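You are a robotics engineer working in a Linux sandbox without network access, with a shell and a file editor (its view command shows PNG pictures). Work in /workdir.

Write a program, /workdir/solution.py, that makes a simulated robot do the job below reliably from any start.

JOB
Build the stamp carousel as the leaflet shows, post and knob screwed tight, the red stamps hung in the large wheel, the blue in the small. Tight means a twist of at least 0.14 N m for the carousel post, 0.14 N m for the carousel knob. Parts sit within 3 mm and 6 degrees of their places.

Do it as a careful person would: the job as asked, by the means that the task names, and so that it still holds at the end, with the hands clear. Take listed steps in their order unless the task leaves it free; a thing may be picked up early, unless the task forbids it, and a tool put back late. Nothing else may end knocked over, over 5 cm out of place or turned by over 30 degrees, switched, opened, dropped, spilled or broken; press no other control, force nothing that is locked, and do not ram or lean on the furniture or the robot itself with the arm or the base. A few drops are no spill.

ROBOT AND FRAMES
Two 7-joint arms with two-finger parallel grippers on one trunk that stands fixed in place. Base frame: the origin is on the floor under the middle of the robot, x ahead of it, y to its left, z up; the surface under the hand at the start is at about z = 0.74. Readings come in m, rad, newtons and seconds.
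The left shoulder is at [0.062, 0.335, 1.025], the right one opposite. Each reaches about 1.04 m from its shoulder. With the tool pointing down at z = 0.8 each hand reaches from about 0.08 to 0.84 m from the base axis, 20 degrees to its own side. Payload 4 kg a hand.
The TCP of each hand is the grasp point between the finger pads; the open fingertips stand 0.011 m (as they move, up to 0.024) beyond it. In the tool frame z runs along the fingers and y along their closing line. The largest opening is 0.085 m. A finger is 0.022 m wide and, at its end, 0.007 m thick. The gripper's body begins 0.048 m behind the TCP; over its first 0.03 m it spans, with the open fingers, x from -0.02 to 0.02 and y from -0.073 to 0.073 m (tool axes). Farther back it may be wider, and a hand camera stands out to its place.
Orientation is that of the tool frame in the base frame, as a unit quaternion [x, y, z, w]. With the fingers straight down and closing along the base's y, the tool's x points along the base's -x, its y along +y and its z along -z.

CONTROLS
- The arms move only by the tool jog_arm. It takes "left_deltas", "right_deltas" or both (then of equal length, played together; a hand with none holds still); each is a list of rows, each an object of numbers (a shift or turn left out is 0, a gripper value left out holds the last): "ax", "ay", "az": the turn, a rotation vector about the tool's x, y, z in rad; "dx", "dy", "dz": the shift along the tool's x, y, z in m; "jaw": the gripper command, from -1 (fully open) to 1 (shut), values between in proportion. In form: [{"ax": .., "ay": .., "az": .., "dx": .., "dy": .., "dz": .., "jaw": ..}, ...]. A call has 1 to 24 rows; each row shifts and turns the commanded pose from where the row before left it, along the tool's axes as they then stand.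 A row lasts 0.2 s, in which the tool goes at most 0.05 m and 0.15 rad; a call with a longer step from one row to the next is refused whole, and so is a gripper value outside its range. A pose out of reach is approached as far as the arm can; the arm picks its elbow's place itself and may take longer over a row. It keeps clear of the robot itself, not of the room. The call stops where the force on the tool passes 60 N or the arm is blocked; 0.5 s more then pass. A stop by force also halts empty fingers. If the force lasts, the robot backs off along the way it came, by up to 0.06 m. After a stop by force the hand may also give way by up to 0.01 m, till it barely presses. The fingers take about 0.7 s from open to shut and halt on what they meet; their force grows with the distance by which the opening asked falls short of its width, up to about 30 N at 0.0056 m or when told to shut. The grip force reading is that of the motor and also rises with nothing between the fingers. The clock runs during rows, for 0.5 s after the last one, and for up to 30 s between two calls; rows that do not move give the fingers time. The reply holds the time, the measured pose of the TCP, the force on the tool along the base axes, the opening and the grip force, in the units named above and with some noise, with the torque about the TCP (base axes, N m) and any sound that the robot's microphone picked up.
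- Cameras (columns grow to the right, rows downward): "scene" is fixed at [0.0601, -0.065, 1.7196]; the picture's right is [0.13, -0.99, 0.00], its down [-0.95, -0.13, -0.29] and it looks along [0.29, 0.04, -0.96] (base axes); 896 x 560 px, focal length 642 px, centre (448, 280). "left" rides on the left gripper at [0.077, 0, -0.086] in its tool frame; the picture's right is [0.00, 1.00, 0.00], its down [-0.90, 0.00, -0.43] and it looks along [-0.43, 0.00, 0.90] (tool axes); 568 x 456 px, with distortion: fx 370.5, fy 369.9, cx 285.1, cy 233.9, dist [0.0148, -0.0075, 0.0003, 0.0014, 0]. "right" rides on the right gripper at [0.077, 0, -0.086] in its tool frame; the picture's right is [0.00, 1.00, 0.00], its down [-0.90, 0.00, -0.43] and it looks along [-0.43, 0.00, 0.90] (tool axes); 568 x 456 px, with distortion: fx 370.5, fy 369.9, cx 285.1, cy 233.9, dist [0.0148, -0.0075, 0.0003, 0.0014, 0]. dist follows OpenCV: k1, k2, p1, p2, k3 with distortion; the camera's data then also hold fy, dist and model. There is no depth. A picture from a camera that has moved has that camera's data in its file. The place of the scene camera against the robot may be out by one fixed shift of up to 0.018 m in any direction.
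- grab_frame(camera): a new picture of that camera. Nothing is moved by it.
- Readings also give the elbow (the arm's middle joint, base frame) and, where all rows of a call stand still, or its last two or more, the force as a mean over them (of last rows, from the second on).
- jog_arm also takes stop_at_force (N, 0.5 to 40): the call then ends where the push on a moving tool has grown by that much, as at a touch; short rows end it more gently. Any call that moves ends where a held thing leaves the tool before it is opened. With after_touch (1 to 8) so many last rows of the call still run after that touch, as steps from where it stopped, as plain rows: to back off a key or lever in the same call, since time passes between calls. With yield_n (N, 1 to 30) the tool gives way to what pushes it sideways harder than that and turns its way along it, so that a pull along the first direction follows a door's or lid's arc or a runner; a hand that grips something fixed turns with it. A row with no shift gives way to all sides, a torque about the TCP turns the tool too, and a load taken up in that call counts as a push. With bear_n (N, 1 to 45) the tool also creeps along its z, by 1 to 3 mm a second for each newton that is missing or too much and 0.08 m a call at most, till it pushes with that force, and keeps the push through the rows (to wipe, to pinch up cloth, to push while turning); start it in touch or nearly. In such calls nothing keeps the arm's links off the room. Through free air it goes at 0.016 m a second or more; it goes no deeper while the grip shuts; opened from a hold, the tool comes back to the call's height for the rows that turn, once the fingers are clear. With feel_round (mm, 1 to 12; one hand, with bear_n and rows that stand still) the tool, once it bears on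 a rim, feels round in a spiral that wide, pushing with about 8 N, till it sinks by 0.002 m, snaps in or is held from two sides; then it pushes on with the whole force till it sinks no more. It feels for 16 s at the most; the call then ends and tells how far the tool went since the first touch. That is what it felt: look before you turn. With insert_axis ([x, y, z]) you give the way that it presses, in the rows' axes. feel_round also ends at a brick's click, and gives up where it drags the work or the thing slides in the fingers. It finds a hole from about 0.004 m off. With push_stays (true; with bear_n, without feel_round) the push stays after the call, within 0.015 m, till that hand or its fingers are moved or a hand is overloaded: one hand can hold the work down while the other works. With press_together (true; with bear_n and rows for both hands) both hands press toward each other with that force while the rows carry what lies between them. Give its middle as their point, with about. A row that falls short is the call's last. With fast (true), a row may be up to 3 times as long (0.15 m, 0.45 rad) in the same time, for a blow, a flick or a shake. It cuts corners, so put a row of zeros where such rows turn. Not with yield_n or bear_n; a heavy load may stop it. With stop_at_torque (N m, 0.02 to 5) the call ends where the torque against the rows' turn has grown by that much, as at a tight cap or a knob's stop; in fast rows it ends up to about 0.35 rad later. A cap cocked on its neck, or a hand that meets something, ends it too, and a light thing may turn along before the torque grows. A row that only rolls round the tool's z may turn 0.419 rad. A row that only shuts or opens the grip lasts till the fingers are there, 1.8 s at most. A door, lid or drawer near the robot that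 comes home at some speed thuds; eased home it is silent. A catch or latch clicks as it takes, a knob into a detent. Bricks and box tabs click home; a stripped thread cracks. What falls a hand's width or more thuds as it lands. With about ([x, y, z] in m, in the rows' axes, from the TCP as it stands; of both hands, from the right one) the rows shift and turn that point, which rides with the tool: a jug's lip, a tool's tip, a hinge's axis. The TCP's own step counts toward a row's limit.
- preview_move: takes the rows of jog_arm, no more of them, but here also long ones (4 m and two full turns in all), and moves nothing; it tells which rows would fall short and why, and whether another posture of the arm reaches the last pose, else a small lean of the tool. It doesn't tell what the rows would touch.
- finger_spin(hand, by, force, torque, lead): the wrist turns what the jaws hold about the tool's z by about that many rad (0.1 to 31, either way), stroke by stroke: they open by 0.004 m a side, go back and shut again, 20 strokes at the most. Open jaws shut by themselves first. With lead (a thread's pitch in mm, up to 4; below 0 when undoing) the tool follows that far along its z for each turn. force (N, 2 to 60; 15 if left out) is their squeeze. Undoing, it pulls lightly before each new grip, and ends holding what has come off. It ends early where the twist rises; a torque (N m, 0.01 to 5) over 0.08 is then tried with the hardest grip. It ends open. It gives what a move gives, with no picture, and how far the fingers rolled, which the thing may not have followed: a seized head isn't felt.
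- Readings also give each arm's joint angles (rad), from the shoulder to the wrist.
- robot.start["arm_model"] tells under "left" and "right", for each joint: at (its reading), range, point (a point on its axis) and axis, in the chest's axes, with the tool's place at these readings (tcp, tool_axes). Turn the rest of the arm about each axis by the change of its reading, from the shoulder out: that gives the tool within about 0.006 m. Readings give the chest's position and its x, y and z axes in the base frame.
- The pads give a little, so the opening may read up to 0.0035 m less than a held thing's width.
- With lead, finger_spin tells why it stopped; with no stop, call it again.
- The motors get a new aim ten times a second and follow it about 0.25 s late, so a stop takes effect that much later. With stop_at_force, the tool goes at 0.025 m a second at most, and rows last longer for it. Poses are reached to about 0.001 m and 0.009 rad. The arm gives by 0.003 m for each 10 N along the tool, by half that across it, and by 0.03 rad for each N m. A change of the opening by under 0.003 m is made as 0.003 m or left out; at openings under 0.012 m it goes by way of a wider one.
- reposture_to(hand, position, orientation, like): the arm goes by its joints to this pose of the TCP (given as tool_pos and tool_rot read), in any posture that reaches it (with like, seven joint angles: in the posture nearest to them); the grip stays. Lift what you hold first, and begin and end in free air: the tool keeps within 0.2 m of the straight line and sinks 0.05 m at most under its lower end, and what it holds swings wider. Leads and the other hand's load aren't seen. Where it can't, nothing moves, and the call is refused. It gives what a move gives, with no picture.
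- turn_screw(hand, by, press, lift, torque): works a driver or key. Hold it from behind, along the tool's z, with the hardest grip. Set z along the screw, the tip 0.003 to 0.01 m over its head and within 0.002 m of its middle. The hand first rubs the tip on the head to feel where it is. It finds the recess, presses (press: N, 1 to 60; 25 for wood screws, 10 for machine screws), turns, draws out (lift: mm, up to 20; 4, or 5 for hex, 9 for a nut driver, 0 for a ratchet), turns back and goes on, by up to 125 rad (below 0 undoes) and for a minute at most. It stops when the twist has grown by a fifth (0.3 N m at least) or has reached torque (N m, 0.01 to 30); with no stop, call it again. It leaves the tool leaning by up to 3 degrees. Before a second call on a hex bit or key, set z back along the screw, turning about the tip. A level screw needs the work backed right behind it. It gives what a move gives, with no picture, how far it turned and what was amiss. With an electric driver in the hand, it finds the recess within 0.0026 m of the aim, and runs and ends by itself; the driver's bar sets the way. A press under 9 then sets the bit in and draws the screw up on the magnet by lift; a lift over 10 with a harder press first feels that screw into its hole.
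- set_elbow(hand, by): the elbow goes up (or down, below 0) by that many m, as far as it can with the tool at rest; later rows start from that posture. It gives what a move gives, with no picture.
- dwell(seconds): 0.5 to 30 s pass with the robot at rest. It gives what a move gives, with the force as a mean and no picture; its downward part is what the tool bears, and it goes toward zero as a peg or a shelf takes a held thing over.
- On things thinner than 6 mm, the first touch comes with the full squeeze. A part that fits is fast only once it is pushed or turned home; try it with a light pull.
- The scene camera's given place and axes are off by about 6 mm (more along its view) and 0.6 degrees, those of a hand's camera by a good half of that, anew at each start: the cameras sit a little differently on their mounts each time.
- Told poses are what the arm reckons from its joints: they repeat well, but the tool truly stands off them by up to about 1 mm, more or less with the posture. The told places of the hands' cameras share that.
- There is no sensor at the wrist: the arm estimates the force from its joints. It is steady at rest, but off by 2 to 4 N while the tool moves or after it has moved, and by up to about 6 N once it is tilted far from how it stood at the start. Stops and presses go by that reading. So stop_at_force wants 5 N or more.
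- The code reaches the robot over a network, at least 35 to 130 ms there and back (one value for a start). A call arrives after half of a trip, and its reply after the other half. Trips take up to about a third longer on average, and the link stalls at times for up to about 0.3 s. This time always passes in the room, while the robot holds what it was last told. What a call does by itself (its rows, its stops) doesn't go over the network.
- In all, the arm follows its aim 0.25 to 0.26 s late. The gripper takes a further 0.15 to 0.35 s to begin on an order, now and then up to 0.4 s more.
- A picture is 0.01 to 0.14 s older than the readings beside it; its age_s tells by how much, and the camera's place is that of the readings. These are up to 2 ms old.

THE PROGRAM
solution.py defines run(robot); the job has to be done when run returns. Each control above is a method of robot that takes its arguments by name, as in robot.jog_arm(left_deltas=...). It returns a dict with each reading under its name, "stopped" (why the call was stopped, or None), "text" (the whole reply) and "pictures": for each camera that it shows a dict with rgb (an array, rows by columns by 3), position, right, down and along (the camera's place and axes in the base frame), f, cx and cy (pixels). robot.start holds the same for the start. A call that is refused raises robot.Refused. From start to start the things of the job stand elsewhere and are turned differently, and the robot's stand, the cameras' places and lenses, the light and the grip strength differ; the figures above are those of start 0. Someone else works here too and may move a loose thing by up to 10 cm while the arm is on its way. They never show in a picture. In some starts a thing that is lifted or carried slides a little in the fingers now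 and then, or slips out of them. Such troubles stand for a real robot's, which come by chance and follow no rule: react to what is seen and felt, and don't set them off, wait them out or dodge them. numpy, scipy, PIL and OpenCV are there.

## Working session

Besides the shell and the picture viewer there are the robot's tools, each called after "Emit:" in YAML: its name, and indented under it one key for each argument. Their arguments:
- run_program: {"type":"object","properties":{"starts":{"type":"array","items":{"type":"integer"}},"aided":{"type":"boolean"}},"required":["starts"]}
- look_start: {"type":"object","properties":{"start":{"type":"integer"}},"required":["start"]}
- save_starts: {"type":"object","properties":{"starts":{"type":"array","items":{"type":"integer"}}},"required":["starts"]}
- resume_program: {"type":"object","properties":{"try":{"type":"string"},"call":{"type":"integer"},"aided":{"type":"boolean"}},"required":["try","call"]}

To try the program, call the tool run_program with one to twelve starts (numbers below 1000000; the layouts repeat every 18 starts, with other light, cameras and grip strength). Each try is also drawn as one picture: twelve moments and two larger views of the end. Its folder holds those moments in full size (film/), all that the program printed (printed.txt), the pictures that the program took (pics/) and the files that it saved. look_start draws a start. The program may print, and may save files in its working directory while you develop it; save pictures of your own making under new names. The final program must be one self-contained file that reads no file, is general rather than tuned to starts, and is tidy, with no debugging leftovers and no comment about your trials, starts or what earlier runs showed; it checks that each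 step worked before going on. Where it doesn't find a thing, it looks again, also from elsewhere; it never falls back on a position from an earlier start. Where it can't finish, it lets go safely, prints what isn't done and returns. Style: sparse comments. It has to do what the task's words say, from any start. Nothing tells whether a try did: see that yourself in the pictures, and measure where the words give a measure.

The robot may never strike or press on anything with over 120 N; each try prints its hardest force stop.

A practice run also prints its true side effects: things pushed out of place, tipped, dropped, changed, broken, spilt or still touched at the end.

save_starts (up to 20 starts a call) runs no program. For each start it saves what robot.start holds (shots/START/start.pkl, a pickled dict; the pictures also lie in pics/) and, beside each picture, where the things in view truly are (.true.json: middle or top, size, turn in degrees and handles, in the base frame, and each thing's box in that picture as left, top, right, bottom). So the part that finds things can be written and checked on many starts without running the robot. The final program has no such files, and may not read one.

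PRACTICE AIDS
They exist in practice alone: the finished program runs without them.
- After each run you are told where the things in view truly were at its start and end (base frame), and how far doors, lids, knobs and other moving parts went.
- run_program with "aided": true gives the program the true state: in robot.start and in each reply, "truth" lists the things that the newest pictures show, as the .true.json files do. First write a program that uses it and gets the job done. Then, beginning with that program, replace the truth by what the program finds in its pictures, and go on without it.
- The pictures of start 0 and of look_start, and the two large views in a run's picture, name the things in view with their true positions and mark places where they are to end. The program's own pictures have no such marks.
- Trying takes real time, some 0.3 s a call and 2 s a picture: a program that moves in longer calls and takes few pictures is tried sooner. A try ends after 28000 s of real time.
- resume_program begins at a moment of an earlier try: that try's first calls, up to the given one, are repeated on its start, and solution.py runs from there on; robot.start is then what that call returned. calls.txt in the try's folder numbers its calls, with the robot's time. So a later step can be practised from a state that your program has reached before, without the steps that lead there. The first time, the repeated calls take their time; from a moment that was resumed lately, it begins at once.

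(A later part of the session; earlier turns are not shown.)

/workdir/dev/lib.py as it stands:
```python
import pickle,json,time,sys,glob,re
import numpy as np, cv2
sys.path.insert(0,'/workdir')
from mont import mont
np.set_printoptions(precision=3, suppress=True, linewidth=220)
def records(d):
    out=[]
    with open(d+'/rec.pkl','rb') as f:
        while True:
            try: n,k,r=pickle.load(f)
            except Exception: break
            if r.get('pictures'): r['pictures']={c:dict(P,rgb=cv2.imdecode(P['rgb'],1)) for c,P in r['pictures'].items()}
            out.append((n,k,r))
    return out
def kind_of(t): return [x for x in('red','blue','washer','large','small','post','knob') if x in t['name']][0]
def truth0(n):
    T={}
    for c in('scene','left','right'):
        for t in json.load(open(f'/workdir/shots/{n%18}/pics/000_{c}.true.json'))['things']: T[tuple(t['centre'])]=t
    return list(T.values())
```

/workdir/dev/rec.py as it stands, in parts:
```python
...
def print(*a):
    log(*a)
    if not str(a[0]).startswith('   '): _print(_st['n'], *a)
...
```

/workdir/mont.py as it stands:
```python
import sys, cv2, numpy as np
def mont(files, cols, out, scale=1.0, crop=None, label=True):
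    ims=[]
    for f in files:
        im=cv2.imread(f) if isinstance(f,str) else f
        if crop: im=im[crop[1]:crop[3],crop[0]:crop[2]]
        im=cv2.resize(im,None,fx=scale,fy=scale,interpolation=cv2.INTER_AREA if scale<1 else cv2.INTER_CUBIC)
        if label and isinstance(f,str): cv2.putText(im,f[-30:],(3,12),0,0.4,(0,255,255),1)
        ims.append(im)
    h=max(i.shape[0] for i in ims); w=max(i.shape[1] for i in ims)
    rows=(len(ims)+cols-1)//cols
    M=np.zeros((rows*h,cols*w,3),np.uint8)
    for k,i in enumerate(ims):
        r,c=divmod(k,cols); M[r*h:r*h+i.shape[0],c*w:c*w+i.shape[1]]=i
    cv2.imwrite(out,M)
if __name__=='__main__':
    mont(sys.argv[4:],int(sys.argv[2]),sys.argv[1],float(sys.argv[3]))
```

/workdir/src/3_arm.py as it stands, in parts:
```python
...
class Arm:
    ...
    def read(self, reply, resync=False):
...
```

```bash
cd /workdir && cat dev/tr.py; python dev/tr.py runs/020_start119 360 385 knob 2>&1 | head -60
```

```text
exec(open('dev/lib.py').read())
d=sys.argv[1]; a,b=int(sys.argv[2]),int(sys.argv[3]); keys=sys.argv[4:]
R=records(d)
for i in range(a,min(b+1,len(R))):
    n,k,r=R[i]
    tr=r.get('truth') or []
    if isinstance(tr,dict): tr=tr.get('things',tr)
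    s=[(t['name'][-8:],t['centre'],t.get('size'),t.get('yaw', t.get('turn'))) for t in tr if any(x in t['name'] for x in keys)]
    opts={x:v for x,v in k.items() if 'deltas' not in x}
    print(i,n,opts,r.get('time'),[ (sd[0],r[sd+'_tool_pos'],r[sd+'_force']) for sd in('left','right') if sd+'_deltas' in k and sd+'_tool_pos' in r],s)
360 jog_arm {} 680.8 [('r', [0.4729, 0.008, 1.0177], [-1.6, 1.3, -1.0])] [('ob stamp', [0.471, 0.069, 0.826], [0.028, 0.028, 0.062], -45.0), ('ob stamp', [0.422, -0.022, 0.826], [0.028, 0.028, 0.062], -161.0), ('ob stamp', [0.526, -0.019, 0.826], [0.028, 0.028, 0.062], 116.0), ('ob stamp', [0.421, 0.038, 0.826], [0.028, 0.028, 0.062], -29.0), ('ob stamp', [0.524, 0.04, 0.826], [0.028, 0.028, 0.062], 159.0), ('ob stamp', [0.476, -0.05, 0.826], [0.028, 0.028, 0.062], 15.0), ('ob stamp', [0.436, 0.009, 0.929], [0.024, 0.024, 0.062], -162.0), ('ob stamp', [0.473, -0.029, 0.929], [0.024, 0.024, 0.062], -55.0), ('ob stamp', [0.474, 0.046, 0.929], [0.024, 0.024, 0.062], -37.0), ('ob stamp', [0.511, 0.008, 0.929], [0.024, 0.024, 0.062], -148.0), ('sel knob', [0.473, 0.009, 0.992], [0.03, 0.03, 0.033], 99.0)]
361 jog_arm {} 682.0 [('r', [0.4737, 0.0086, 1.0174], [-1.3, 0.0, 0.7])] [('ob stamp', [0.471, 0.069, 0.826], [0.028, 0.028, 0.062], -45.0), ('ob stamp', [0.422, -0.022, 0.826], [0.028, 0.028, 0.062], -161.0), ('ob stamp', [0.526, -0.019, 0.826], [0.028, 0.028, 0.062], 116.0), ('ob stamp', [0.421, 0.038, 0.826], [0.028, 0.028, 0.062], -29.0), ('ob stamp', [0.524, 0.04, 0.826], [0.028, 0.028, 0.062], 159.0), ('ob stamp', [0.476, -0.05, 0.826], [0.028, 0.028, 0.062], 15.0), ('ob stamp', [0.436, 0.009, 0.929], [0.024, 0.024, 0.062], -162.0), ('ob stamp', [0.473, -0.029, 0.929], [0.024, 0.024, 0.062], -55.0), ('ob stamp', [0.474, 0.046, 0.929], [0.024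, 0.024, 0.062], -37.0), ('ob stamp', [0.511, 0.008, 0.929], [0.024, 0.024, 0.062], -148.0), ('sel knob', [0.474, 0.009, 0.991], [0.03, 0.03, 0.033], 99.0)]
362 jog_arm {} 683.2 [('r', [0.473, 0.0091, 1.0175], [0.2, -1.6, 0.3])] [('ob stamp', [0.471, 0.069, 0.826], [0.028, 0.028, 0.062], -45.0), ('ob stamp', [0.422, -0.022, 0.826], [0.028, 0.028, 0.062], -161.0), ('ob stamp', [0.526, -0.019, 0.826], [0.028, 0.028, 0.062], 116.0), ('ob stamp', [0.421, 0.038, 0.826], [0.028, 0.028, 0.062], -29.0), ('ob stamp', [0.524, 0.04, 0.826], [0.028, 0.028, 0.062], 159.0), ('ob stamp', [0.476, -0.05, 0.826], [0.028, 0.028, 0.062], 15.0), ('ob stamp', [0.436, 0.009, 0.929], [0.024, 0.024, 0.062], -162.0), ('ob stamp', [0.473, -0.029, 0.929], [0.024, 0.024, 0.062], -55.0), ('ob stamp', [0.474, 0.046, 0.929], [0.024, 0.024, 0.062], -37.0), ('ob stamp', [0.511, 0.008, 0.929], [0.024, 0.024, 0.062], -148.0), ('sel knob', [0.473, 0.009, 0.992], [0.03, 0.03, 0.033], 99.0)]
363 jog_arm {} 684.4 [('r', [0.4738, 0.0082, 1.0175], [0.1, 0.1, -0.4])] [('ob stamp', [0.471, 0.069, 0.826], [0.028, 0.028, 0.062], -45.0), ('ob stamp', [0.422, -0.022, 0.826], [0.028, 0.028, 0.062], -161.0), ('ob stamp', [0.526, -0.019, 0.826], [0.028, 0.028, 0.062], 116.0), ('ob stamp', [0.421, 0.038, 0.826], [0.028, 0.028, 0.062], -29.0), ('ob stamp', [0.524, 0.04, 0.826], [0.028, 0.028, 0.062], 159.0), ('ob stamp', [0.476, -0.05, 0.826], [0.028, 0.028, 0.062], 15.0), ('ob stamp', [0.436, 0.009, 0.929], [0.024, 0.024, 0.062], -162.0), ('ob stamp', [0.473, -0.029, 0.929], [0.024, 0.024, 0.062], -55.0), ('ob stamp', [0.474, 0.046, 0.929], [0.024, 0.024, 0.062], -37.0), ('ob stamp', [0.511, 0.008, 0.929], [0.024, 0.024, 0.062], -148.0), ('sel knob', [0.474, 0.009, 0.991], [0.03, 0.03, 0.033], 99.0)]
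364 jog_arm {} 685.6 [('r', [0.4732, 0.0086, 1.0175], [1.7, -0.1, -0.2])] [('ob stamp', [0.471, 0.069, 0.826], [0.028, 0.028, 0.062], -45.0), ('ob stamp', [0.422, -0.022, 0.826], [0.028, 0.028, 0.062], -161.0), ('ob stamp', [0.526, -0.019, 0.826], [0.028, 0.028, 0.062], 116.0), ('ob stamp', [0.421, 0.038, 0.826], [0.028, 0.028, 0.062], -29.0), ('ob stamp', [0.524, 0.04, 0.826], [0.028, 0.028, 0.062], 159.0), ('ob stamp', [0.476, -0.05, 0.826], [0.028, 0.028, 0.062], 15.0), ('ob stamp', [0.436, 0.009, 0.929], [0.024, 0.024, 0.062], -162.0), ('ob stamp', [0.473, -0.029, 0.929], [0.024, 0.024, 0.062], -55.0), ('ob stamp', [0.474, 0.046, 0.929], [0.024, 0.024, 0.062], -37.0), ('ob stamp', [0.511, 0.008, 0.929], [0.024, 0.024, 0.062], -148.0), ('sel knob', [0.473, 0.009, 0.992], [0.03, 0.03, 0.033], 99.0)]
365 jog_arm {'stop_at_force': 8} 688.0 [('r', [0.4732, 0.0093, 1.0103], [2.4, 0.3, 2.0])] [('ob stamp', [0.471, 0.069, 0.826], [0.028, 0.028, 0.062], -45.0), ('ob stamp', [0.422, -0.022, 0.826], [0.028, 0.028, 0.062], -161.0), ('ob stamp', [0.526, -0.019, 0.826], [0.028, 0.028, 0.062], 116.0), ('ob stamp', [0.421, 0.038, 0.826], [0.028, 0.028, 0.062], -29.0), ('ob stamp', [0.524, 0.04, 0.826], [0.028, 0.028, 0.062], 159.0), ('ob stamp', [0.476, -0.05, 0.826], [0.028, 0.028, 0.062], 15.0), ('ob stamp', [0.436, 0.009, 0.929], [0.024, 0.024, 0.062], -162.0), ('ob stamp', [0.473, -0.029, 0.929], [0.024, 0.024, 0.062], -55.0), ('ob stamp', [0.474, 0.046, 0.929], [0.024, 0.024, 0.062], -37.0), ('ob stamp', [0.511, 0.008, 0.929], [0.024, 0.024, 0.062], -148.0), ('sel knob', [0.473, 0.01, 0.984], [0.03, 0.03, 0.033], 99.0)]
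366 jog_arm {'stop_at_force': 8} 689.2 [('r', [0.4732, 0.0094, 1.0103], [1.5, -0.5, 5.7])] [('ob stamp', [0.471, 0.069, 0.826], [0.028, 0.028, 0.062], -45.0), ('ob stamp', [0.422, -0.022, 0.826], [0.028, 0.028, 0.062], -161.0), ('ob stamp', [0.526, -0.019, 0.826], [0.028, 0.028, 0.062], 116.0), ('ob stamp', [0.421, 0.038, 0.826], [0.028, 0.028, 0.062], -29.0), ('ob stamp', [0.524, 0.04, 0.826], [0.028, 0.028, 0.062], 159.0), ('ob stamp', [0.476, -0.05, 0.826], [0.028, 0.028, 0.062], 15.0), ('ob stamp', [0.436, 0.009, 0.929], [0.024, 0.024, 0.062], -162.0), ('ob stamp', [0.473, -0.029, 0.929], [0.024, 0.024, 0.062], -55.0), ('ob stamp', [0.474, 0.046, 0.929], [0.024, 0.024, 0.062], -37.0), ('ob stamp', [0.511, 0.008, 0.929], [0.024, 0.024, 0.062], -148.0), ('sel knob', [0.473, 0.01, 0.984], [0.03, 0.03, 0.033], 99.0)]
367 finger_spin {'hand': 'right', 'by': 12.566370614359172, 'force': 15, 'torque': 0.2, 'lead': np.float64(1.25)} 746.2 [] [('ob stamp', [0.473, 0.066, 0.829], [0.028, 0.028, 0.062], -43.0), ('ob stamp', [0.425, -0.026, 0.832], [0.028, 0.028, 0.062], -160.0), ('ob stamp', [0.529, -0.02, 0.826], [0.028, 0.028, 0.062], 117.0), ('ob stamp', [0.423, 0.033, 0.832], [0.028, 0.028, 0.062], -27.0), ('ob stamp', [0.526, 0.039, 0.826], [0.028, 0.028, 0.062], 160.0), ('ob stamp', [0.479, -0.055, 0.828], [0.028, 0.028, 0.062], 16.0), ('ob stamp', [0.443, 0.007, 0.934], [0.024, 0.024, 0.062], -167.0), ('ob stamp', [0.483, -0.034, 0.932], [0.024, 0.024, 0.062], -49.0), ('ob stamp', [0.484, 0.044, 0.932], [0.024, 0.024, 0.062], -40.0), ('ob stamp', [0.521, 0.006, 0.929], [0.024, 0.024, 0.062], -149.0), ('sel knob', [0.485, 0.007, 0.986], [0.03, 0.03, 0.033], 157.0)]
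368 preview_move {} None [] [('ob stamp', [0.473, 0.066, 0.829], [0.028, 0.028, 0.062], -43.0), ('ob stamp', [0.425, -0.026, 0.832], [0.028, 0.028, 0.062], -160.0), ('ob stamp', [0.529, -0.02, 0.826], [0.028, 0.028, 0.062], 117.0), ('ob stamp', [0.423, 0.034, 0.832], [0.028, 0.028, 0.062], -27.0), ('ob stamp', [0.526, 0.039, 0.826], [0.028, 0.028, 0.062], 160.0), ('ob stamp', [0.479, -0.055, 0.828], [0.028, 0.028, 0.062], 16.0), ('ob stamp', [0.443, 0.008, 0.934], [0.024, 0.024, 0.062], -168.0), ('ob stamp', [0.483, -0.034, 0.932], [0.024, 0.024, 0.062], -49.0), ('ob stamp', [0.484, 0.044, 0.932], [0.024, 0.024, 0.062], -40.0), ('ob stamp', [0.521, 0.006, 0.929], [0.024, 0.024, 0.062], -149.0), ('sel knob', [0.485, 0.007, 0.986], [0.03, 0.03, 0.033], 157.0)]
369 jog_arm {} 751.7 [('r', [0.3949, 0.0338, 0.9993], [0.4, 0.5, -1.5])] [('ob stamp', [0.465, 0.067, 0.826], [0.028, 0.028, 0.062], -37.0), ('ob stamp', [0.424, -0.027, 0.826], [0.028, 0.028, 0.062], -157.0), ('ob stamp', [0.527, -0.016, 0.826], [0.028, 0.028, 0.062], 131.0), ('ob stamp', [0.417, 0.033, 0.826], [0.028, 0.028, 0.062], -24.0), ('ob stamp', [0.52, 0.044, 0.826], [0.028, 0.028, 0.062], 172.0), ('ob stamp', [0.478, -0.051, 0.826], [0.028, 0.028, 0.062], 22.0), ('ob stamp', [0.429, 0.001, 0.93], [0.024, 0.024, 0.062], -173.0), ('ob stamp', [0.477, -0.029, 0.929], [0.024, 0.024, 0.062], -36.0), ('ob stamp', [0.464, 0.045, 0.929], [0.024, 0.024, 0.062], -15.0), ('ob stamp', [0.512, 0.017, 0.93], [0.024, 0.024, 0.062], -157.0), ('sel knob', [0.471, 0.009, 0.983], [0.03, 0.03, 0.033], -144.0)]
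370 grab_frame {'camera': 'right'} None [] [('ob stamp', [0.465, 0.067, 0.826], [0.028, 0.028, 0.062], -37.0), ('ob stamp', [0.424, -0.027, 0.826], [0.028, 0.028, 0.062], -157.0), ('ob stamp', [0.527, -0.016, 0.826], [0.028, 0.028, 0.062], 131.0), ('ob stamp', [0.417, 0.033, 0.826], [0.028, 0.028, 0.062], -24.0), ('ob stamp', [0.52, 0.044, 0.826], [0.028, 0.028, 0.062], 172.0), ('ob stamp', [0.478, -0.051, 0.826], [0.028, 0.028, 0.062], 22.0), ('ob stamp', [0.429, 0.001, 0.93], [0.024, 0.024, 0.062], -173.0), ('ob stamp', [0.477, -0.029, 0.929], [0.024, 0.024, 0.062], -36.0), ('ob stamp', [0.464, 0.045, 0.929], [0.024, 0.024, 0.062], -15.0), ('ob stamp', [0.512, 0.017, 0.93], [0.024, 0.024, 0.062], -157.0), ('sel knob', [0.471, 0.009, 0.983], [0.03, 0.03, 0.033], -144.0)]
371 preview_move {} None [] [('ob stamp', [0.465, 0.067, 0.826], [0.028, 0.028, 0.062], -37.0), ('ob stamp', [0.424, -0.027, 0.826], [0.028, 0.028, 0.062], -157.0), ('ob stamp', [0.527, -0.016, 0.826], [0.028, 0.028, 0.062], 131.0), ('ob stamp', [0.417, 0.033, 0.826], [0.028, 0.028, 0.062], -24.0), ('ob stamp', [0.52, 0.044, 0.826], [0.028, 0.028, 0.062], 172.0), ('ob stamp', [0.478, -0.051, 0.826], [0.028, 0.028, 0.062], 22.0), ('ob stamp', [0.429, 0.001, 0.93], [0.024, 0.024, 0.062], -173.0), ('ob stamp', [0.477, -0.029, 0.929], [0.024, 0.024, 0.062], -36.0), ('ob stamp', [0.464, 0.045, 0.929], [0.024, 0.024, 0.062], -15.0), ('ob stamp', [0.512, 0.017, 0.93], [0.024, 0.024, 0.062], -157.0), ('sel knob', [0.471, 0.009, 0.983], [0.03, 0.03, 0.033], -144.0)]
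372 jog_arm {} 753.3 [('r', [0.4803, 0.0817, 1.0002], [-2.2, 1.1, -1.1])] [('ob stamp', [0.465, 0.067, 0.826], [0.028, 0.028, 0.062], -37.0), ('ob stamp', [0.424, -0.027, 0.826], [0.028, 0.028, 0.062], -157.0), ('ob stamp', [0.527, -0.016, 0.826], [0.028, 0.028, 0.062], 131.0), ('ob stamp', [0.417, 0.033, 0.826], [0.028, 0.028, 0.062], -24.0), ('ob stamp', [0.52, 0.044, 0.826], [0.028, 0.028, 0.062], 172.0), ('ob stamp', [0.478, -0.051, 0.826], [0.028, 0.028, 0.062], 22.0), ('ob stamp', [0.429, 0.001, 0.93], [0.024, 0.024, 0.062], -173.0), ('ob stamp', [0.477, -0.029, 0.929], [0.024, 0.024, 0.062], -36.0), ('ob stamp', [0.464, 0.045, 0.929], [0.024, 0.024, 0.062], -15.0), ('ob stamp', [0.512, 0.017, 0.93], [0.024, 0.024, 0.062], -157.0), ('sel knob', [0.471, 0.009, 0.983], [0.03, 0.03, 0.033], -144.0)]
373 grab_frame {'camera': 'right'} None [] [('ob stamp', [0.465, 0.067, 0.826], [0.028, 0.028, 0.062], -37.0), ('ob stamp', [0.424, -0.027, 0.826], [0.028, 0.028, 0.062], -157.0), ('ob stamp', [0.527, -0.016, 0.826], [0.028, 0.028, 0.062], 131.0), ('ob stamp', [0.417, 0.033, 0.826], [0.028, 0.028, 0.062], -24.0), ('ob stamp', [0.52, 0.044, 0.826], [0.028, 0.028, 0.062], 172.0), ('ob stamp', [0.478, -0.051, 0.826], [0.028, 0.028, 0.062], 22.0), ('ob stamp', [0.429, 0.001, 0.93], [0.024, 0.024, 0.062], -173.0), ('ob stamp', [0.477, -0.029, 0.929], [0.024, 0.024, 0.062], -36.0), ('ob stamp', [0.464, 0.045, 0.929], [0.024, 0.024, 0.062], -15.0), ('ob stamp', [0.512, 0.017, 0.93], [0.024, 0.024, 0.062], -157.0), ('sel knob', [0.471, 0.009, 0.983], [0.03, 0.03, 0.033], -144.0)]
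374 preview_move {} None [] [('ob stamp', [0.465, 0.067, 0.826], [0.028, 0.028, 0.062], -37.0), ('ob stamp', [0.424, -0.027, 0.826], [0.028, 0.028, 0.062], -157.0), ('ob stamp', [0.527, -0.016, 0.826], [0.028, 0.028, 0.062], 131.0), ('ob stamp', [0.417, 0.033, 0.826], [0.028, 0.028, 0.062], -24.0), ('ob stamp', [0.52, 0.044, 0.826], [0.028, 0.028, 0.062], 172.0), ('ob stamp', [0.478, -0.051, 0.826], [0.028, 0.028, 0.062], 22.0), ('ob stamp', [0.429, 0.001, 0.93], [0.024, 0.024, 0.062], -173.0), ('ob stamp', [0.477, -0.029, 0.929], [0.024, 0.024, 0.062], -36.0), ('ob stamp', [0.464, 0.045, 0.929], [0.024, 0.024, 0.062], -15.0), ('ob stamp', [0.512, 0.017, 0.93], [0.024, 0.024, 0.062], -157.0), ('sel knob', [0.471, 0.009, 0.983], [0.03, 0.03, 0.033], -144.0)]
375 jog_arm {} 755.5 [('r', [0.4386, -0.0529, 1.02], [-0.3, 0.6, -1.1])] [('ob stamp', [0.465, 0.067, 0.826], [0.028, 0.028, 0.062], -37.0), ('ob stamp', [0.424, -0.027, 0.826], [0.028, 0.028, 0.062], -157.0), ('ob stamp', [0.527, -0.016, 0.826], [0.028, 0.028, 0.062], 131.0), ('ob stamp', [0.417, 0.033, 0.826], [0.028, 0.028, 0.062], -24.0), ('ob stamp', [0.52, 0.044, 0.826], [0.028, 0.028, 0.062], 172.0), ('ob stamp', [0.478, -0.051, 0.826], [0.028, 0.028, 0.062], 22.0), ('ob stamp', [0.429, 0.001, 0.93], [0.024, 0.024, 0.062], -173.0), ('ob stamp', [0.477, -0.029, 0.929], [0.024, 0.024, 0.062], -36.0), ('ob stamp', [0.464, 0.045, 0.929], [0.024, 0.024, 0.062], -15.0), ('ob stamp', [0.512, 0.017, 0.93], [0.024, 0.024, 0.062], -157.0), ('sel knob', [0.471, 0.009, 0.983], [0.03, 0.03, 0.033], -144.0)]
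376 grab_frame {'camera': 'right'} None [] [('ob stamp', [0.465, 0.067, 0.826], [0.028, 0.028, 0.062], -37.0), ('ob stamp', [0.424, -0.027, 0.826], [0.028, 0.028, 0.062], -157.0), ('ob stamp', [0.527, -0.016, 0.826], [0.028, 0.028, 0.062], 131.0), ('ob stamp', [0.417, 0.033, 0.826], [0.028, 0.028, 0.062], -24.0), ('ob stamp', [0.52, 0.044, 0.826], [0.028, 0.028, 0.062], 172.0), ('ob stamp', [0.478, -0.051, 0.826], [0.028, 0.028, 0.062], 22.0), ('ob stamp', [0.429, 0.001, 0.93], [0.024, 0.024, 0.062], -173.0), ('ob stamp', [0.477, -0.029, 0.929], [0.024, 0.024, 0.062], -36.0), ('ob stamp', [0.464, 0.045, 0.929], [0.024, 0.024, 0.062], -15.0), ('ob stamp', [0.512, 0.017, 0.93], [0.024, 0.024, 0.062], -157.0), ('sel knob', [0.471, 0.009, 0.983], [0.03, 0.03, 0.033], -144.0)]
377 preview_move {} None [] [('ob stamp', [0.465, 0.067, 0.826], [0.028, 0.028, 0.062], -37.0), ('ob stamp', [0.424, -0.027, 0.826], [0.028, 0.028, 0.062], -157.0), ('ob stamp', [0.527, -0.016, 0.826], [0.028, 0.028, 0.062], 131.0), ('ob stamp', [0.417, 0.033, 0.826], [0.028, 0.028, 0.062], -24.0), ('ob stamp', [0.52, 0.044, 0.826], [0.028, 0.028, 0.062], 172.0), ('ob stamp', [0.478, -0.051, 0.826], [0.028, 0.028, 0.062], 22.0), ('ob stamp', [0.429, 0.001, 0.93], [0.024, 0.024, 0.062], -173.0), ('ob stamp', [0.477, -0.029, 0.929], [0.024, 0.024, 0.062], -36.0), ('ob stamp', [0.464, 0.045, 0.929], [0.024, 0.024, 0.062], -15.0), ('ob stamp', [0.512, 0.017, 0.93], [0.024, 0.024, 0.062], -157.0), ('sel knob', [0.471, 0.009, 0.983], [0.03, 0.03, 0.033], -144.0)]
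378 jog_arm {} 764.0 [('r', [0.4714, 0.0083, 1.0378], [0.5, -0.5, -0.2])] [('ob stamp', [0.465, 0.067, 0.826], [0.028, 0.028, 0.062], -37.0), ('ob stamp', [0.424, -0.027, 0.826], [0.028, 0.028, 0.062], -157.0), ('ob stamp', [0.527, -0.016, 0.826], [0.028, 0.028, 0.062], 131.0), ('ob stamp', [0.417, 0.033, 0.826], [0.028, 0.028, 0.062], -24.0), ('ob stamp', [0.52, 0.044, 0.826], [0.028, 0.028, 0.062], 172.0), ('ob stamp', [0.478, -0.051, 0.826], [0.028, 0.028, 0.062], 22.0), ('ob stamp', [0.429, 0.001, 0.93], [0.024, 0.024, 0.062], -173.0), ('ob stamp', [0.477, -0.029, 0.929], [0.024, 0.024, 0.062], -36.0), ('ob stamp', [0.464, 0.045, 0.929], [0.024, 0.024, 0.062], -15.0), ('ob stamp', [0.512, 0.017, 0.93], [0.024, 0.024, 0.062], -157.0), ('sel knob', [0.471, 0.009, 0.983], [0.03, 0.03, 0.033], -144.0)]
379 grab_frame {'camera': 'right'} None [] [('ob stamp', [0.465, 0.067, 0.826], [0.028, 0.028, 0.062], -37.0), ('ob stamp', [0.424, -0.027, 0.826], [0.028, 0.028, 0.062], -157.0), ('ob stamp', [0.527, -0.016, 0.826], [0.028, 0.028, 0.062], 131.0), ('ob stamp', [0.417, 0.033, 0.826], [0.028, 0.028, 0.062], -24.0), ('ob stamp', [0.52, 0.044, 0.826], [0.028, 0.028, 0.062], 172.0), ('ob stamp', [0.478, -0.051, 0.826], [0.028, 0.028, 0.062], 22.0), ('ob stamp', [0.429, 0.001, 0.93], [0.024, 0.024, 0.062], -173.0), ('ob stamp', [0.477, -0.029, 0.929], [0.024, 0.024, 0.062], -36.0), ('ob stamp', [0.464, 0.045, 0.929], [0.024, 0.024, 0.062], -15.0), ('ob stamp', [0.512, 0.017, 0.93], [0.024, 0.024, 0.062], -157.0), ('sel knob', [0.471, 0.009, 0.983], [0.03, 0.03, 0.033], -144.0)]
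380 jog_arm {'stop_at_force': 8} 766.8 [('r', [0.4714, 0.0092, 1.0073], [0.2, -0.8, -1.0])] [('ob stamp', [0.465, 0.067, 0.826], [0.028, 0.028, 0.062], -37.0), ('ob stamp', [0.424, -0.027, 0.826], [0.028, 0.028, 0.062], -157.0), ('ob stamp', [0.527, -0.016, 0.826], [0.028, 0.028, 0.062], 131.0), ('ob stamp', [0.417, 0.033, 0.826], [0.028, 0.028, 0.062], -24.0), ('ob stamp', [0.52, 0.044, 0.826], [0.028, 0.028, 0.062], 172.0), ('ob stamp', [0.478, -0.051, 0.826], [0.028, 0.028, 0.062], 22.0), ('ob stamp', [0.429, 0.001, 0.93], [0.024, 0.024, 0.062], -173.0), ('ob stamp', [0.477, -0.029, 0.929], [0.024, 0.024, 0.062], -36.0), ('ob stamp', [0.464, 0.045, 0.929], [0.024, 0.024, 0.062], -15.0), ('ob stamp', [0.512, 0.017, 0.93], [0.024, 0.024, 0.062], -157.0), ('sel knob', [0.471, 0.009, 0.983], [0.03, 0.03, 0.033], -144.0)]
381 grab_frame {'camera': 'right'} None [] [('ob stamp', [0.465, 0.067, 0.826], [0.028, 0.028, 0.062], -37.0), ('ob stamp', [0.424, -0.027, 0.826], [0.028, 0.028, 0.062], -157.0), ('ob stamp', [0.527, -0.016, 0.826], [0.028, 0.028, 0.062], 131.0), ('ob stamp', [0.417, 0.033, 0.826], [0.028, 0.028, 0.062], -24.0), ('ob stamp', [0.52, 0.044, 0.826], [0.028, 0.028, 0.062], 172.0), ('ob stamp', [0.478, -0.051, 0.826], [0.028, 0.028, 0.062], 22.0), ('ob stamp', [0.429, 0.001, 0.93], [0.024, 0.024, 0.062], -173.0), ('ob stamp', [0.477, -0.029, 0.929], [0.024, 0.024, 0.062], -36.0), ('ob stamp', [0.464, 0.045, 0.929], [0.024, 0.024, 0.062], -15.0), ('ob stamp', [0.512, 0.017, 0.93], [0.024, 0.024, 0.062], -157.0), ('sel knob', [0.471, 0.009, 0.983], [0.03, 0.03, 0.033], -144.0)]
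382 jog_arm {} 768.8 [('r', [0.4715, 0.0091, 1.0077], [0.6, -0.1, -1.3])] [('ob stamp', [0.465, 0.067, 0.826], [0.028, 0.028, 0.062], -37.0), ('ob stamp', [0.424, -0.027, 0.826], [0.028, 0.028, 0.062], -157.0), ('ob stamp', [0.527, -0.016, 0.826], [0.028, 0.028, 0.062], 131.0), ('ob stamp', [0.417, 0.033, 0.826], [0.028, 0.028, 0.062], -24.0), ('ob stamp', [0.52, 0.044, 0.826], [0.028, 0.028, 0.062], 172.0), ('ob stamp', [0.478, -0.051, 0.826], [0.028, 0.028, 0.062], 22.0), ('ob stamp', [0.429, 0.001, 0.93], [0.024, 0.024, 0.062], -173.0), ('ob stamp', [0.477, -0.029, 0.929], [0.024, 0.024, 0.062], -36.0), ('ob stamp', [0.464, 0.045, 0.929], [0.024, 0.024, 0.062], -15.0), ('ob stamp', [0.512, 0.017, 0.93], [0.024, 0.024, 0.062], -157.0), ('sel knob', [0.471, 0.009, 0.983], [0.03, 0.03, 0.033], -144.0)]
383 grab_frame {'camera': 'right'} None [] [('ob stamp', [0.465, 0.067, 0.826], [0.028, 0.028, 0.062], -37.0), ('ob stamp', [0.424, -0.027, 0.826], [0.028, 0.028, 0.062], -157.0), ('ob stamp', [0.527, -0.016, 0.826], [0.028, 0.028, 0.062], 131.0), ('ob stamp', [0.417, 0.033, 0.826], [0.028, 0.028, 0.062], -24.0), ('ob stamp', [0.52, 0.044, 0.826], [0.028, 0.028, 0.062], 172.0), ('ob stamp', [0.478, -0.051, 0.826], [0.028, 0.028, 0.062], 22.0), ('ob stamp', [0.429, 0.001, 0.93], [0.024, 0.024, 0.062], -173.0), ('ob stamp', [0.477, -0.029, 0.929], [0.024, 0.024, 0.062], -36.0), ('ob stamp', [0.464, 0.045, 0.929], [0.024, 0.024, 0.062], -15.0), ('ob stamp', [0.512, 0.017, 0.93], [0.024, 0.024, 0.062], -157.0), ('sel knob', [0.471, 0.009, 0.983], [0.03, 0.03, 0.033], -144.0)]
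384 jog_arm {'stop_at_force': 8} 769.9 [('r', [0.4715, 0.0091, 1.0077], [0.5, -0.2, -1.3])] [('ob stamp', [0.465, 0.067, 0.826], [0.028, 0.028, 0.062], -37.0), ('ob stamp', [0.424, -0.027, 0.826], [0.028, 0.028, 0.062], -157.0), ('ob stamp', [0.527, -0.016, 0.826], [0.028, 0.028, 0.062], 131.0), ('ob stamp', [0.417, 0.033, 0.826], [0.028, 0.028, 0.062], -24.0), ('ob stamp', [0.52, 0.044, 0.826], [0.028, 0.028, 0.062], 172.0), ('ob stamp', [0.478, -0.051, 0.826], [0.028, 0.028, 0.062], 22.0), ('ob stamp', [0.429, 0.001, 0.93], [0.024, 0.024, 0.062], -173.0), ('ob stamp', [0.477, -0.029, 0.929], [0.024, 0.024, 0.062], -36.0), ('ob stamp', [0.464, 0.045, 0.929], [0.024, 0.024, 0.062], -15.0), ('ob stamp', [0.512, 0.017, 0.93], [0.024, 0.024, 0.062], -157.0), ('sel knob', [0.471, 0.009, 0.983], [0.03, 0.03, 0.033], -144.0)]
385 finger_spin {'hand': 'right', 'by': 12.566370614359172, 'force': 15, 'torque': 0.2, 'lead': np.float64(1.25)} 819.4 [] [('ob stamp', [0.465, 0.067, 0.826], [0.028, 0.028, 0.062], -37.0), ('ob stamp', [0.424, -0.027, 0.826], [0.028, 0.028, 0.062], -157.0), ('ob stamp', [0.527, -0.016, 0.826], [0.028, 0.028, 0.062], 130.0), ('ob stamp', [0.417, 0.033, 0.826], [0.028, 0.028, 0.062], -24.0), ('ob stamp', [0.52, 0.044, 0.826], [0.028, 0.028, 0.062], 172.0), ('ob stamp', [0.478, -0.051, 0.826], [0.028, 0.028, 0.062], 22.0), ('ob stamp', [0.429, 0.001, 0.93], [0.024, 0.024, 0.062], -173.0), ('ob stamp', [0.477, -0.029, 0.929], [0.024, 0.024, 0.062], -36.0), ('ob stamp', [0.464, 0.045, 0.929], [0.024, 0.024, 0.062], -15.0), ('ob stamp', [0.512, 0.017, 0.93], [0.024, 0.024, 0.062], -157.0), ('sel knob', [0.471, 0.009, 0.981], [0.03, 0.03, 0.033], -145.0)]
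```

```bash
cd /workdir && sed -i "s/if any(x in t\['name'\] for x in keys)/if any(t['name'].endswith(x) for x in keys)/" dev/tr.py && python - <<'E'
exec(open('dev/lib.py').read())
R=records('runs/020_start119')
for i in (359,360,366,367,385,387):
    n,k,r=R[i]
    print(i,n,{a:b for a,b in r.items() if a.startswith('right') or a in('stopped','fingers rolled','strokes','sound')})
t=R[367][2]['text']; print(t[:1500])
print([ (j['range']) for j in R[0][2]['arm_model']['right']['joints']] if 'joints' in R[0][2]['arm_model']['right'] else R[0][2]['arm_model']['right']['range'])
E
cat dev/spins.py; python dev/spins.py 020 | cut -c1-260
```

```text
359 jog_arm {'stopped': None, 'right_tool_pos': [0.4737, 0.0069, 1.0175], 'right_tool_rot': [0.815, 0.579, -0.001, -0.001], 'right_force': [-0.2, -0.6, -0.2], 'right_torque': [0.04, 0.21, 0.08], 'right_opening': 0.0292, 'right_grasp_force': 34.1, 'right_joint angles': [0.394, 0.623, -0.553, 1.166, 0.311, 1.435, 0.333], 'right_elbow': [0.287, -0.2421, 1.368], "right joints allow a turn about the tool's z of": [3.84, -3.142]}
360 jog_arm {'stopped': None, 'right_tool_pos': [0.4729, 0.008, 1.0177], 'right_tool_rot': [0.815, 0.579, -0.002, -0.002], 'right_force': [-1.6, 1.3, -1.0], 'right_torque': [-0.22, -0.08, 0.07], 'right_opening': 0.0292, 'right_grasp_force': 34.9, 'right_joint angles': [0.398, 0.625, -0.552, 1.164, 0.311, 1.435, 0.332], 'right_elbow': [0.287, -0.2421, 1.368], "right joints allow a turn about the tool's z of": [3.84, -3.142]}
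366 jog_arm {'stopped': None, 'right_tool_pos': [0.4732, 0.0094, 1.0103], 'right_tool_rot': [0.815, 0.58, -0.001, -0.003], 'right_force': [1.5, -0.5, 5.7], 'right_torque': [-0.02, 0.39, 0.06], 'right_opening': 0.0292, 'right_grasp_force': 34.7, 'right_joint angles': [0.387, 0.635, -0.572, 1.178, 0.325, 1.419, 0.319], 'right_elbow': [0.2908, -0.242, 1.3661], "right joints allow a turn about the tool's z of": [4.189, -3.142]}
367 finger_spin {'stopped': 'the grip shut on nothing', 'right_tool_pos': [0.4606, 0.0147, 1.004], 'right_tool_rot': [0.999, 0.04, -0.013, -0.001], 'right_force': [-2.5, -0.5, -1.2], 'right_mean force': [-2.31, -0.39, -0.87], 'right_torque': [0.03, 0.33, 0.05], 'right_opening': 0.0, 'right_grasp_force': 24.2, 'right_joint angles': [1.265, 0.787, 1.22, 1.241, -0.733, 1.595, -0.091], 'right_elbow': [0.16, -0.0451, 1.318], 'fingers rolled': 4.747, 'strokes': 7}
385 finger_spin {'stopped': None, 'right_tool_pos': [0.471, 0.009, 1.0055], 'right_tool_rot': [-0.608, 0.794, -0.002, 0.0], 'right_force': [-0.3, -1.4, 0.2], 'right_mean force': [-0.01, -1.03, 0.39], 'right_torque': [0.14, 0.23, 0.13], 'right_opening': 0.0439, 'right_grasp_force': 0.1, 'right_joint angles': [1.065, 0.621, 0.705, 1.234, -0.387, 1.419, -2.232], 'right_elbow': [0.1861, -0.1162, 1.365], 'fingers rolled': 12.566, 'strokes': 5}
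387 finger_spin {'stopped': None, 'right_tool_pos': [0.4715, 0.0085, 1.0028], 'right_tool_rot': [-0.606, 0.795, 0.004, -0.003], 'right_force': [1.3, 0.1, -0.4], 'right_mean force': [1.3, 0.07, -0.44], 'right_torque': [0.08, 0.21, 0.04], 'right_opening': 0.0439, 'right_grasp_force': 0.2, 'right_joint angles': [0.929, 0.59, 0.454, 1.225, -0.258, 1.389, -2.332], 'right_elbow': [0.2059, -0.145, 1.373], 'fingers rolled': 12.566, 'strokes': 5}
time: 746.2
left_tool_pos: [0.3773, 0.4989, 1.0815]
left_tool_rot: [0.814, -0.581, 0.002, -0.002]
left_force: [0.1, -0.9, 1.4]
left_mean force: [0.19, -0.82, 1.45]
left_torque: [0.23, 0.02, -0.11]
left_opening: 0.0316
left_grasp_force: 0.1
left_joint angles: [-0.806, 0.131, -0.36, 1.613, 0.044, 1.401, 1.682]
left_elbow: [0.092, 0.3721, 1.442]
right_tool_pos: [0.4606, 0.0147, 1.004]
right_tool_rot: [0.999, 0.04, -0.013, -0.001]
right_force: [-2.5, -0.5, -1.2]
right_mean force: [-2.31, -0.39, -0.87]
right_torque: [0.03, 0.33, 0.05]
right_opening: 0.0
right_grasp_force: 24.2
right_joint angles: [1.265, 0.787, 1.22, 1.241, -0.733, 1.595, -0.091]
right_elbow: [0.16, -0.0451, 1.318]
chest position: [-0.0003, 0.0001, 1.0248]
chest axes: [[1.0, 0.0, 0.0001], [0.0, 1.0, 0.0], [-0.0001, 0.0, 1.0]]
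fingers rolled: 4.747
strokes: 7
stopped: the grip shut on nothing
[[-3.05433, 3.05433], [-2.19911, 2.19911], [-3.05433, 3.05433], [0.03491, 2.53073], [-3.05433, 3.05433], [-2.04204, 2.04204], [-3.05433, 3.05433]]
exec(open('dev/lib.py').read())
for d in sorted(sum((glob.glob('runs/'+a+'*') for a in sys.argv[1:]),[])):
    L=[l for l in open(d+'/log.txt')]
    out=[];cur=None
    with open(d+'/rec.pkl','rb') as f:
        prev=None; i=0
        while True:
            try: n,k,r=pickle.load(f)
            except Exception: break
            if n=='finger_spin':
                s=k['hand']
                if cur is None: cur=[s[0]+'%d z%.1f'%(i,prev[s+'_tool_pos'][2]*1000)]; z0=prev[s+'_tool_pos'][2]; out.append(cur)
                st=r['stopped'] or ''
                cur.append('%.1f:%+.1f%s'%(r.get('fingers rolled',0),(r[s+'_tool_pos'][2]-z0)*1000,'T' if 'twist' in st else '!' if st else ''))
            elif n=='grab_frame': cur=None
            if 'left_tool_pos' in r: prev=r
            i+=1
    for c in out[:4]: print(d[5:].ljust(13),' '.join(c))
020_start102  r275 z935.0 12.6:-1.5 11.9:-3.4T 0.0:-4.1T
020_start102  l425 z1009.2 12.6:+0.2 12.6:-3.0 12.1:-5.5T 0.0:-7.5T
020_start112  r250 z935.5 12.6:-1.3 11.9:-4.3T 0.0:-5.4T
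020_start112  r400 z1009.0 12.6:-2.6 12.6:-4.0 11.9:-6.1T 0.0:-7.5T
020_start113  r306 z935.0 12.6:-2.5 12.1:-5.2T 0.5:-5.2 0.5:-4.9 0.0:-4.8T
020_start113  l450 z1008.8 12.6:-6.9 12.6:-5.2 11.9:-7.8T 0.0:-7.5T
020_start114  r249 z930.8 12.6:-2.1 11.9:-3.0T 0.5:-0.6 0.5:-0.6 0.0:-0.9T
020_start114  r445 z1008.7 12.6:-2.9 12.6:-4.5 11.9:-7.9T 0.0:-6.8T
020_start115  l269 z934.7 12.6:-2.1 11.9:-3.2T 0.5:-4.2 0.0:-4.1T
020_start116  r1312 z935.5 12.6:-1.8 11.9:-5.4T 0.3:-5.2T
020_start116  r1452 z1011.7 12.6:-1.8 12.6:-7.7 11.9:-10.5T 0.0:-10.0T
020_start117  r374 z934.7 12.6:-2.0 11.9:-3.2T 0.0:-4.3T
020_start117  l519 z1008.8 12.6:-1.1 10.8:-3.8 12.6:-6.4 1.7:-6.6T 0.0:-7.0T
020_start118  l324 z934.8 12.6:-2.6 12.4:-4.5T 0.0:-4.2T
020_start118  l466 z1008.7 12.6:-2.1 12.6:-5.3 12.4:-6.4T 0.0:-7.0T
020_start119  r215 z934.3 12.6:-2.7 11.9:-3.3T 0.0:-4.2T
020_start119  r367 z1010.3 4.7:-6.3!
020_start119  r385 z1007.7 12.6:-2.2 12.6:-4.9 7.8:-4.4T 0.0:-5.7T
020_start120  r274 z935.6 12.6:-1.7 11.9:-4.5T 0.0:-5.5T
020_start120  l419 z1009.8 12.6:-2.6 12.6:-5.9 12.1:-7.5T 0.0:-7.9T
020_start121  r266 z934.4 12.6:-2.2 11.9:-3.1T 0.0:-4.0T
020_start121  l410 z1008.9 12.6:-2.3 12.6:-4.9 12.2:-7.6T 0.0:-7.1T
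020_start122  l249 z935.0 12.6:-1.9 12.4:-4.4T 0.0:-5.5T
020_start122  r395 z1009.5 12.6:-1.7 12.6:-4.8 12.0:-7.7T 0.0:-8.4T
```

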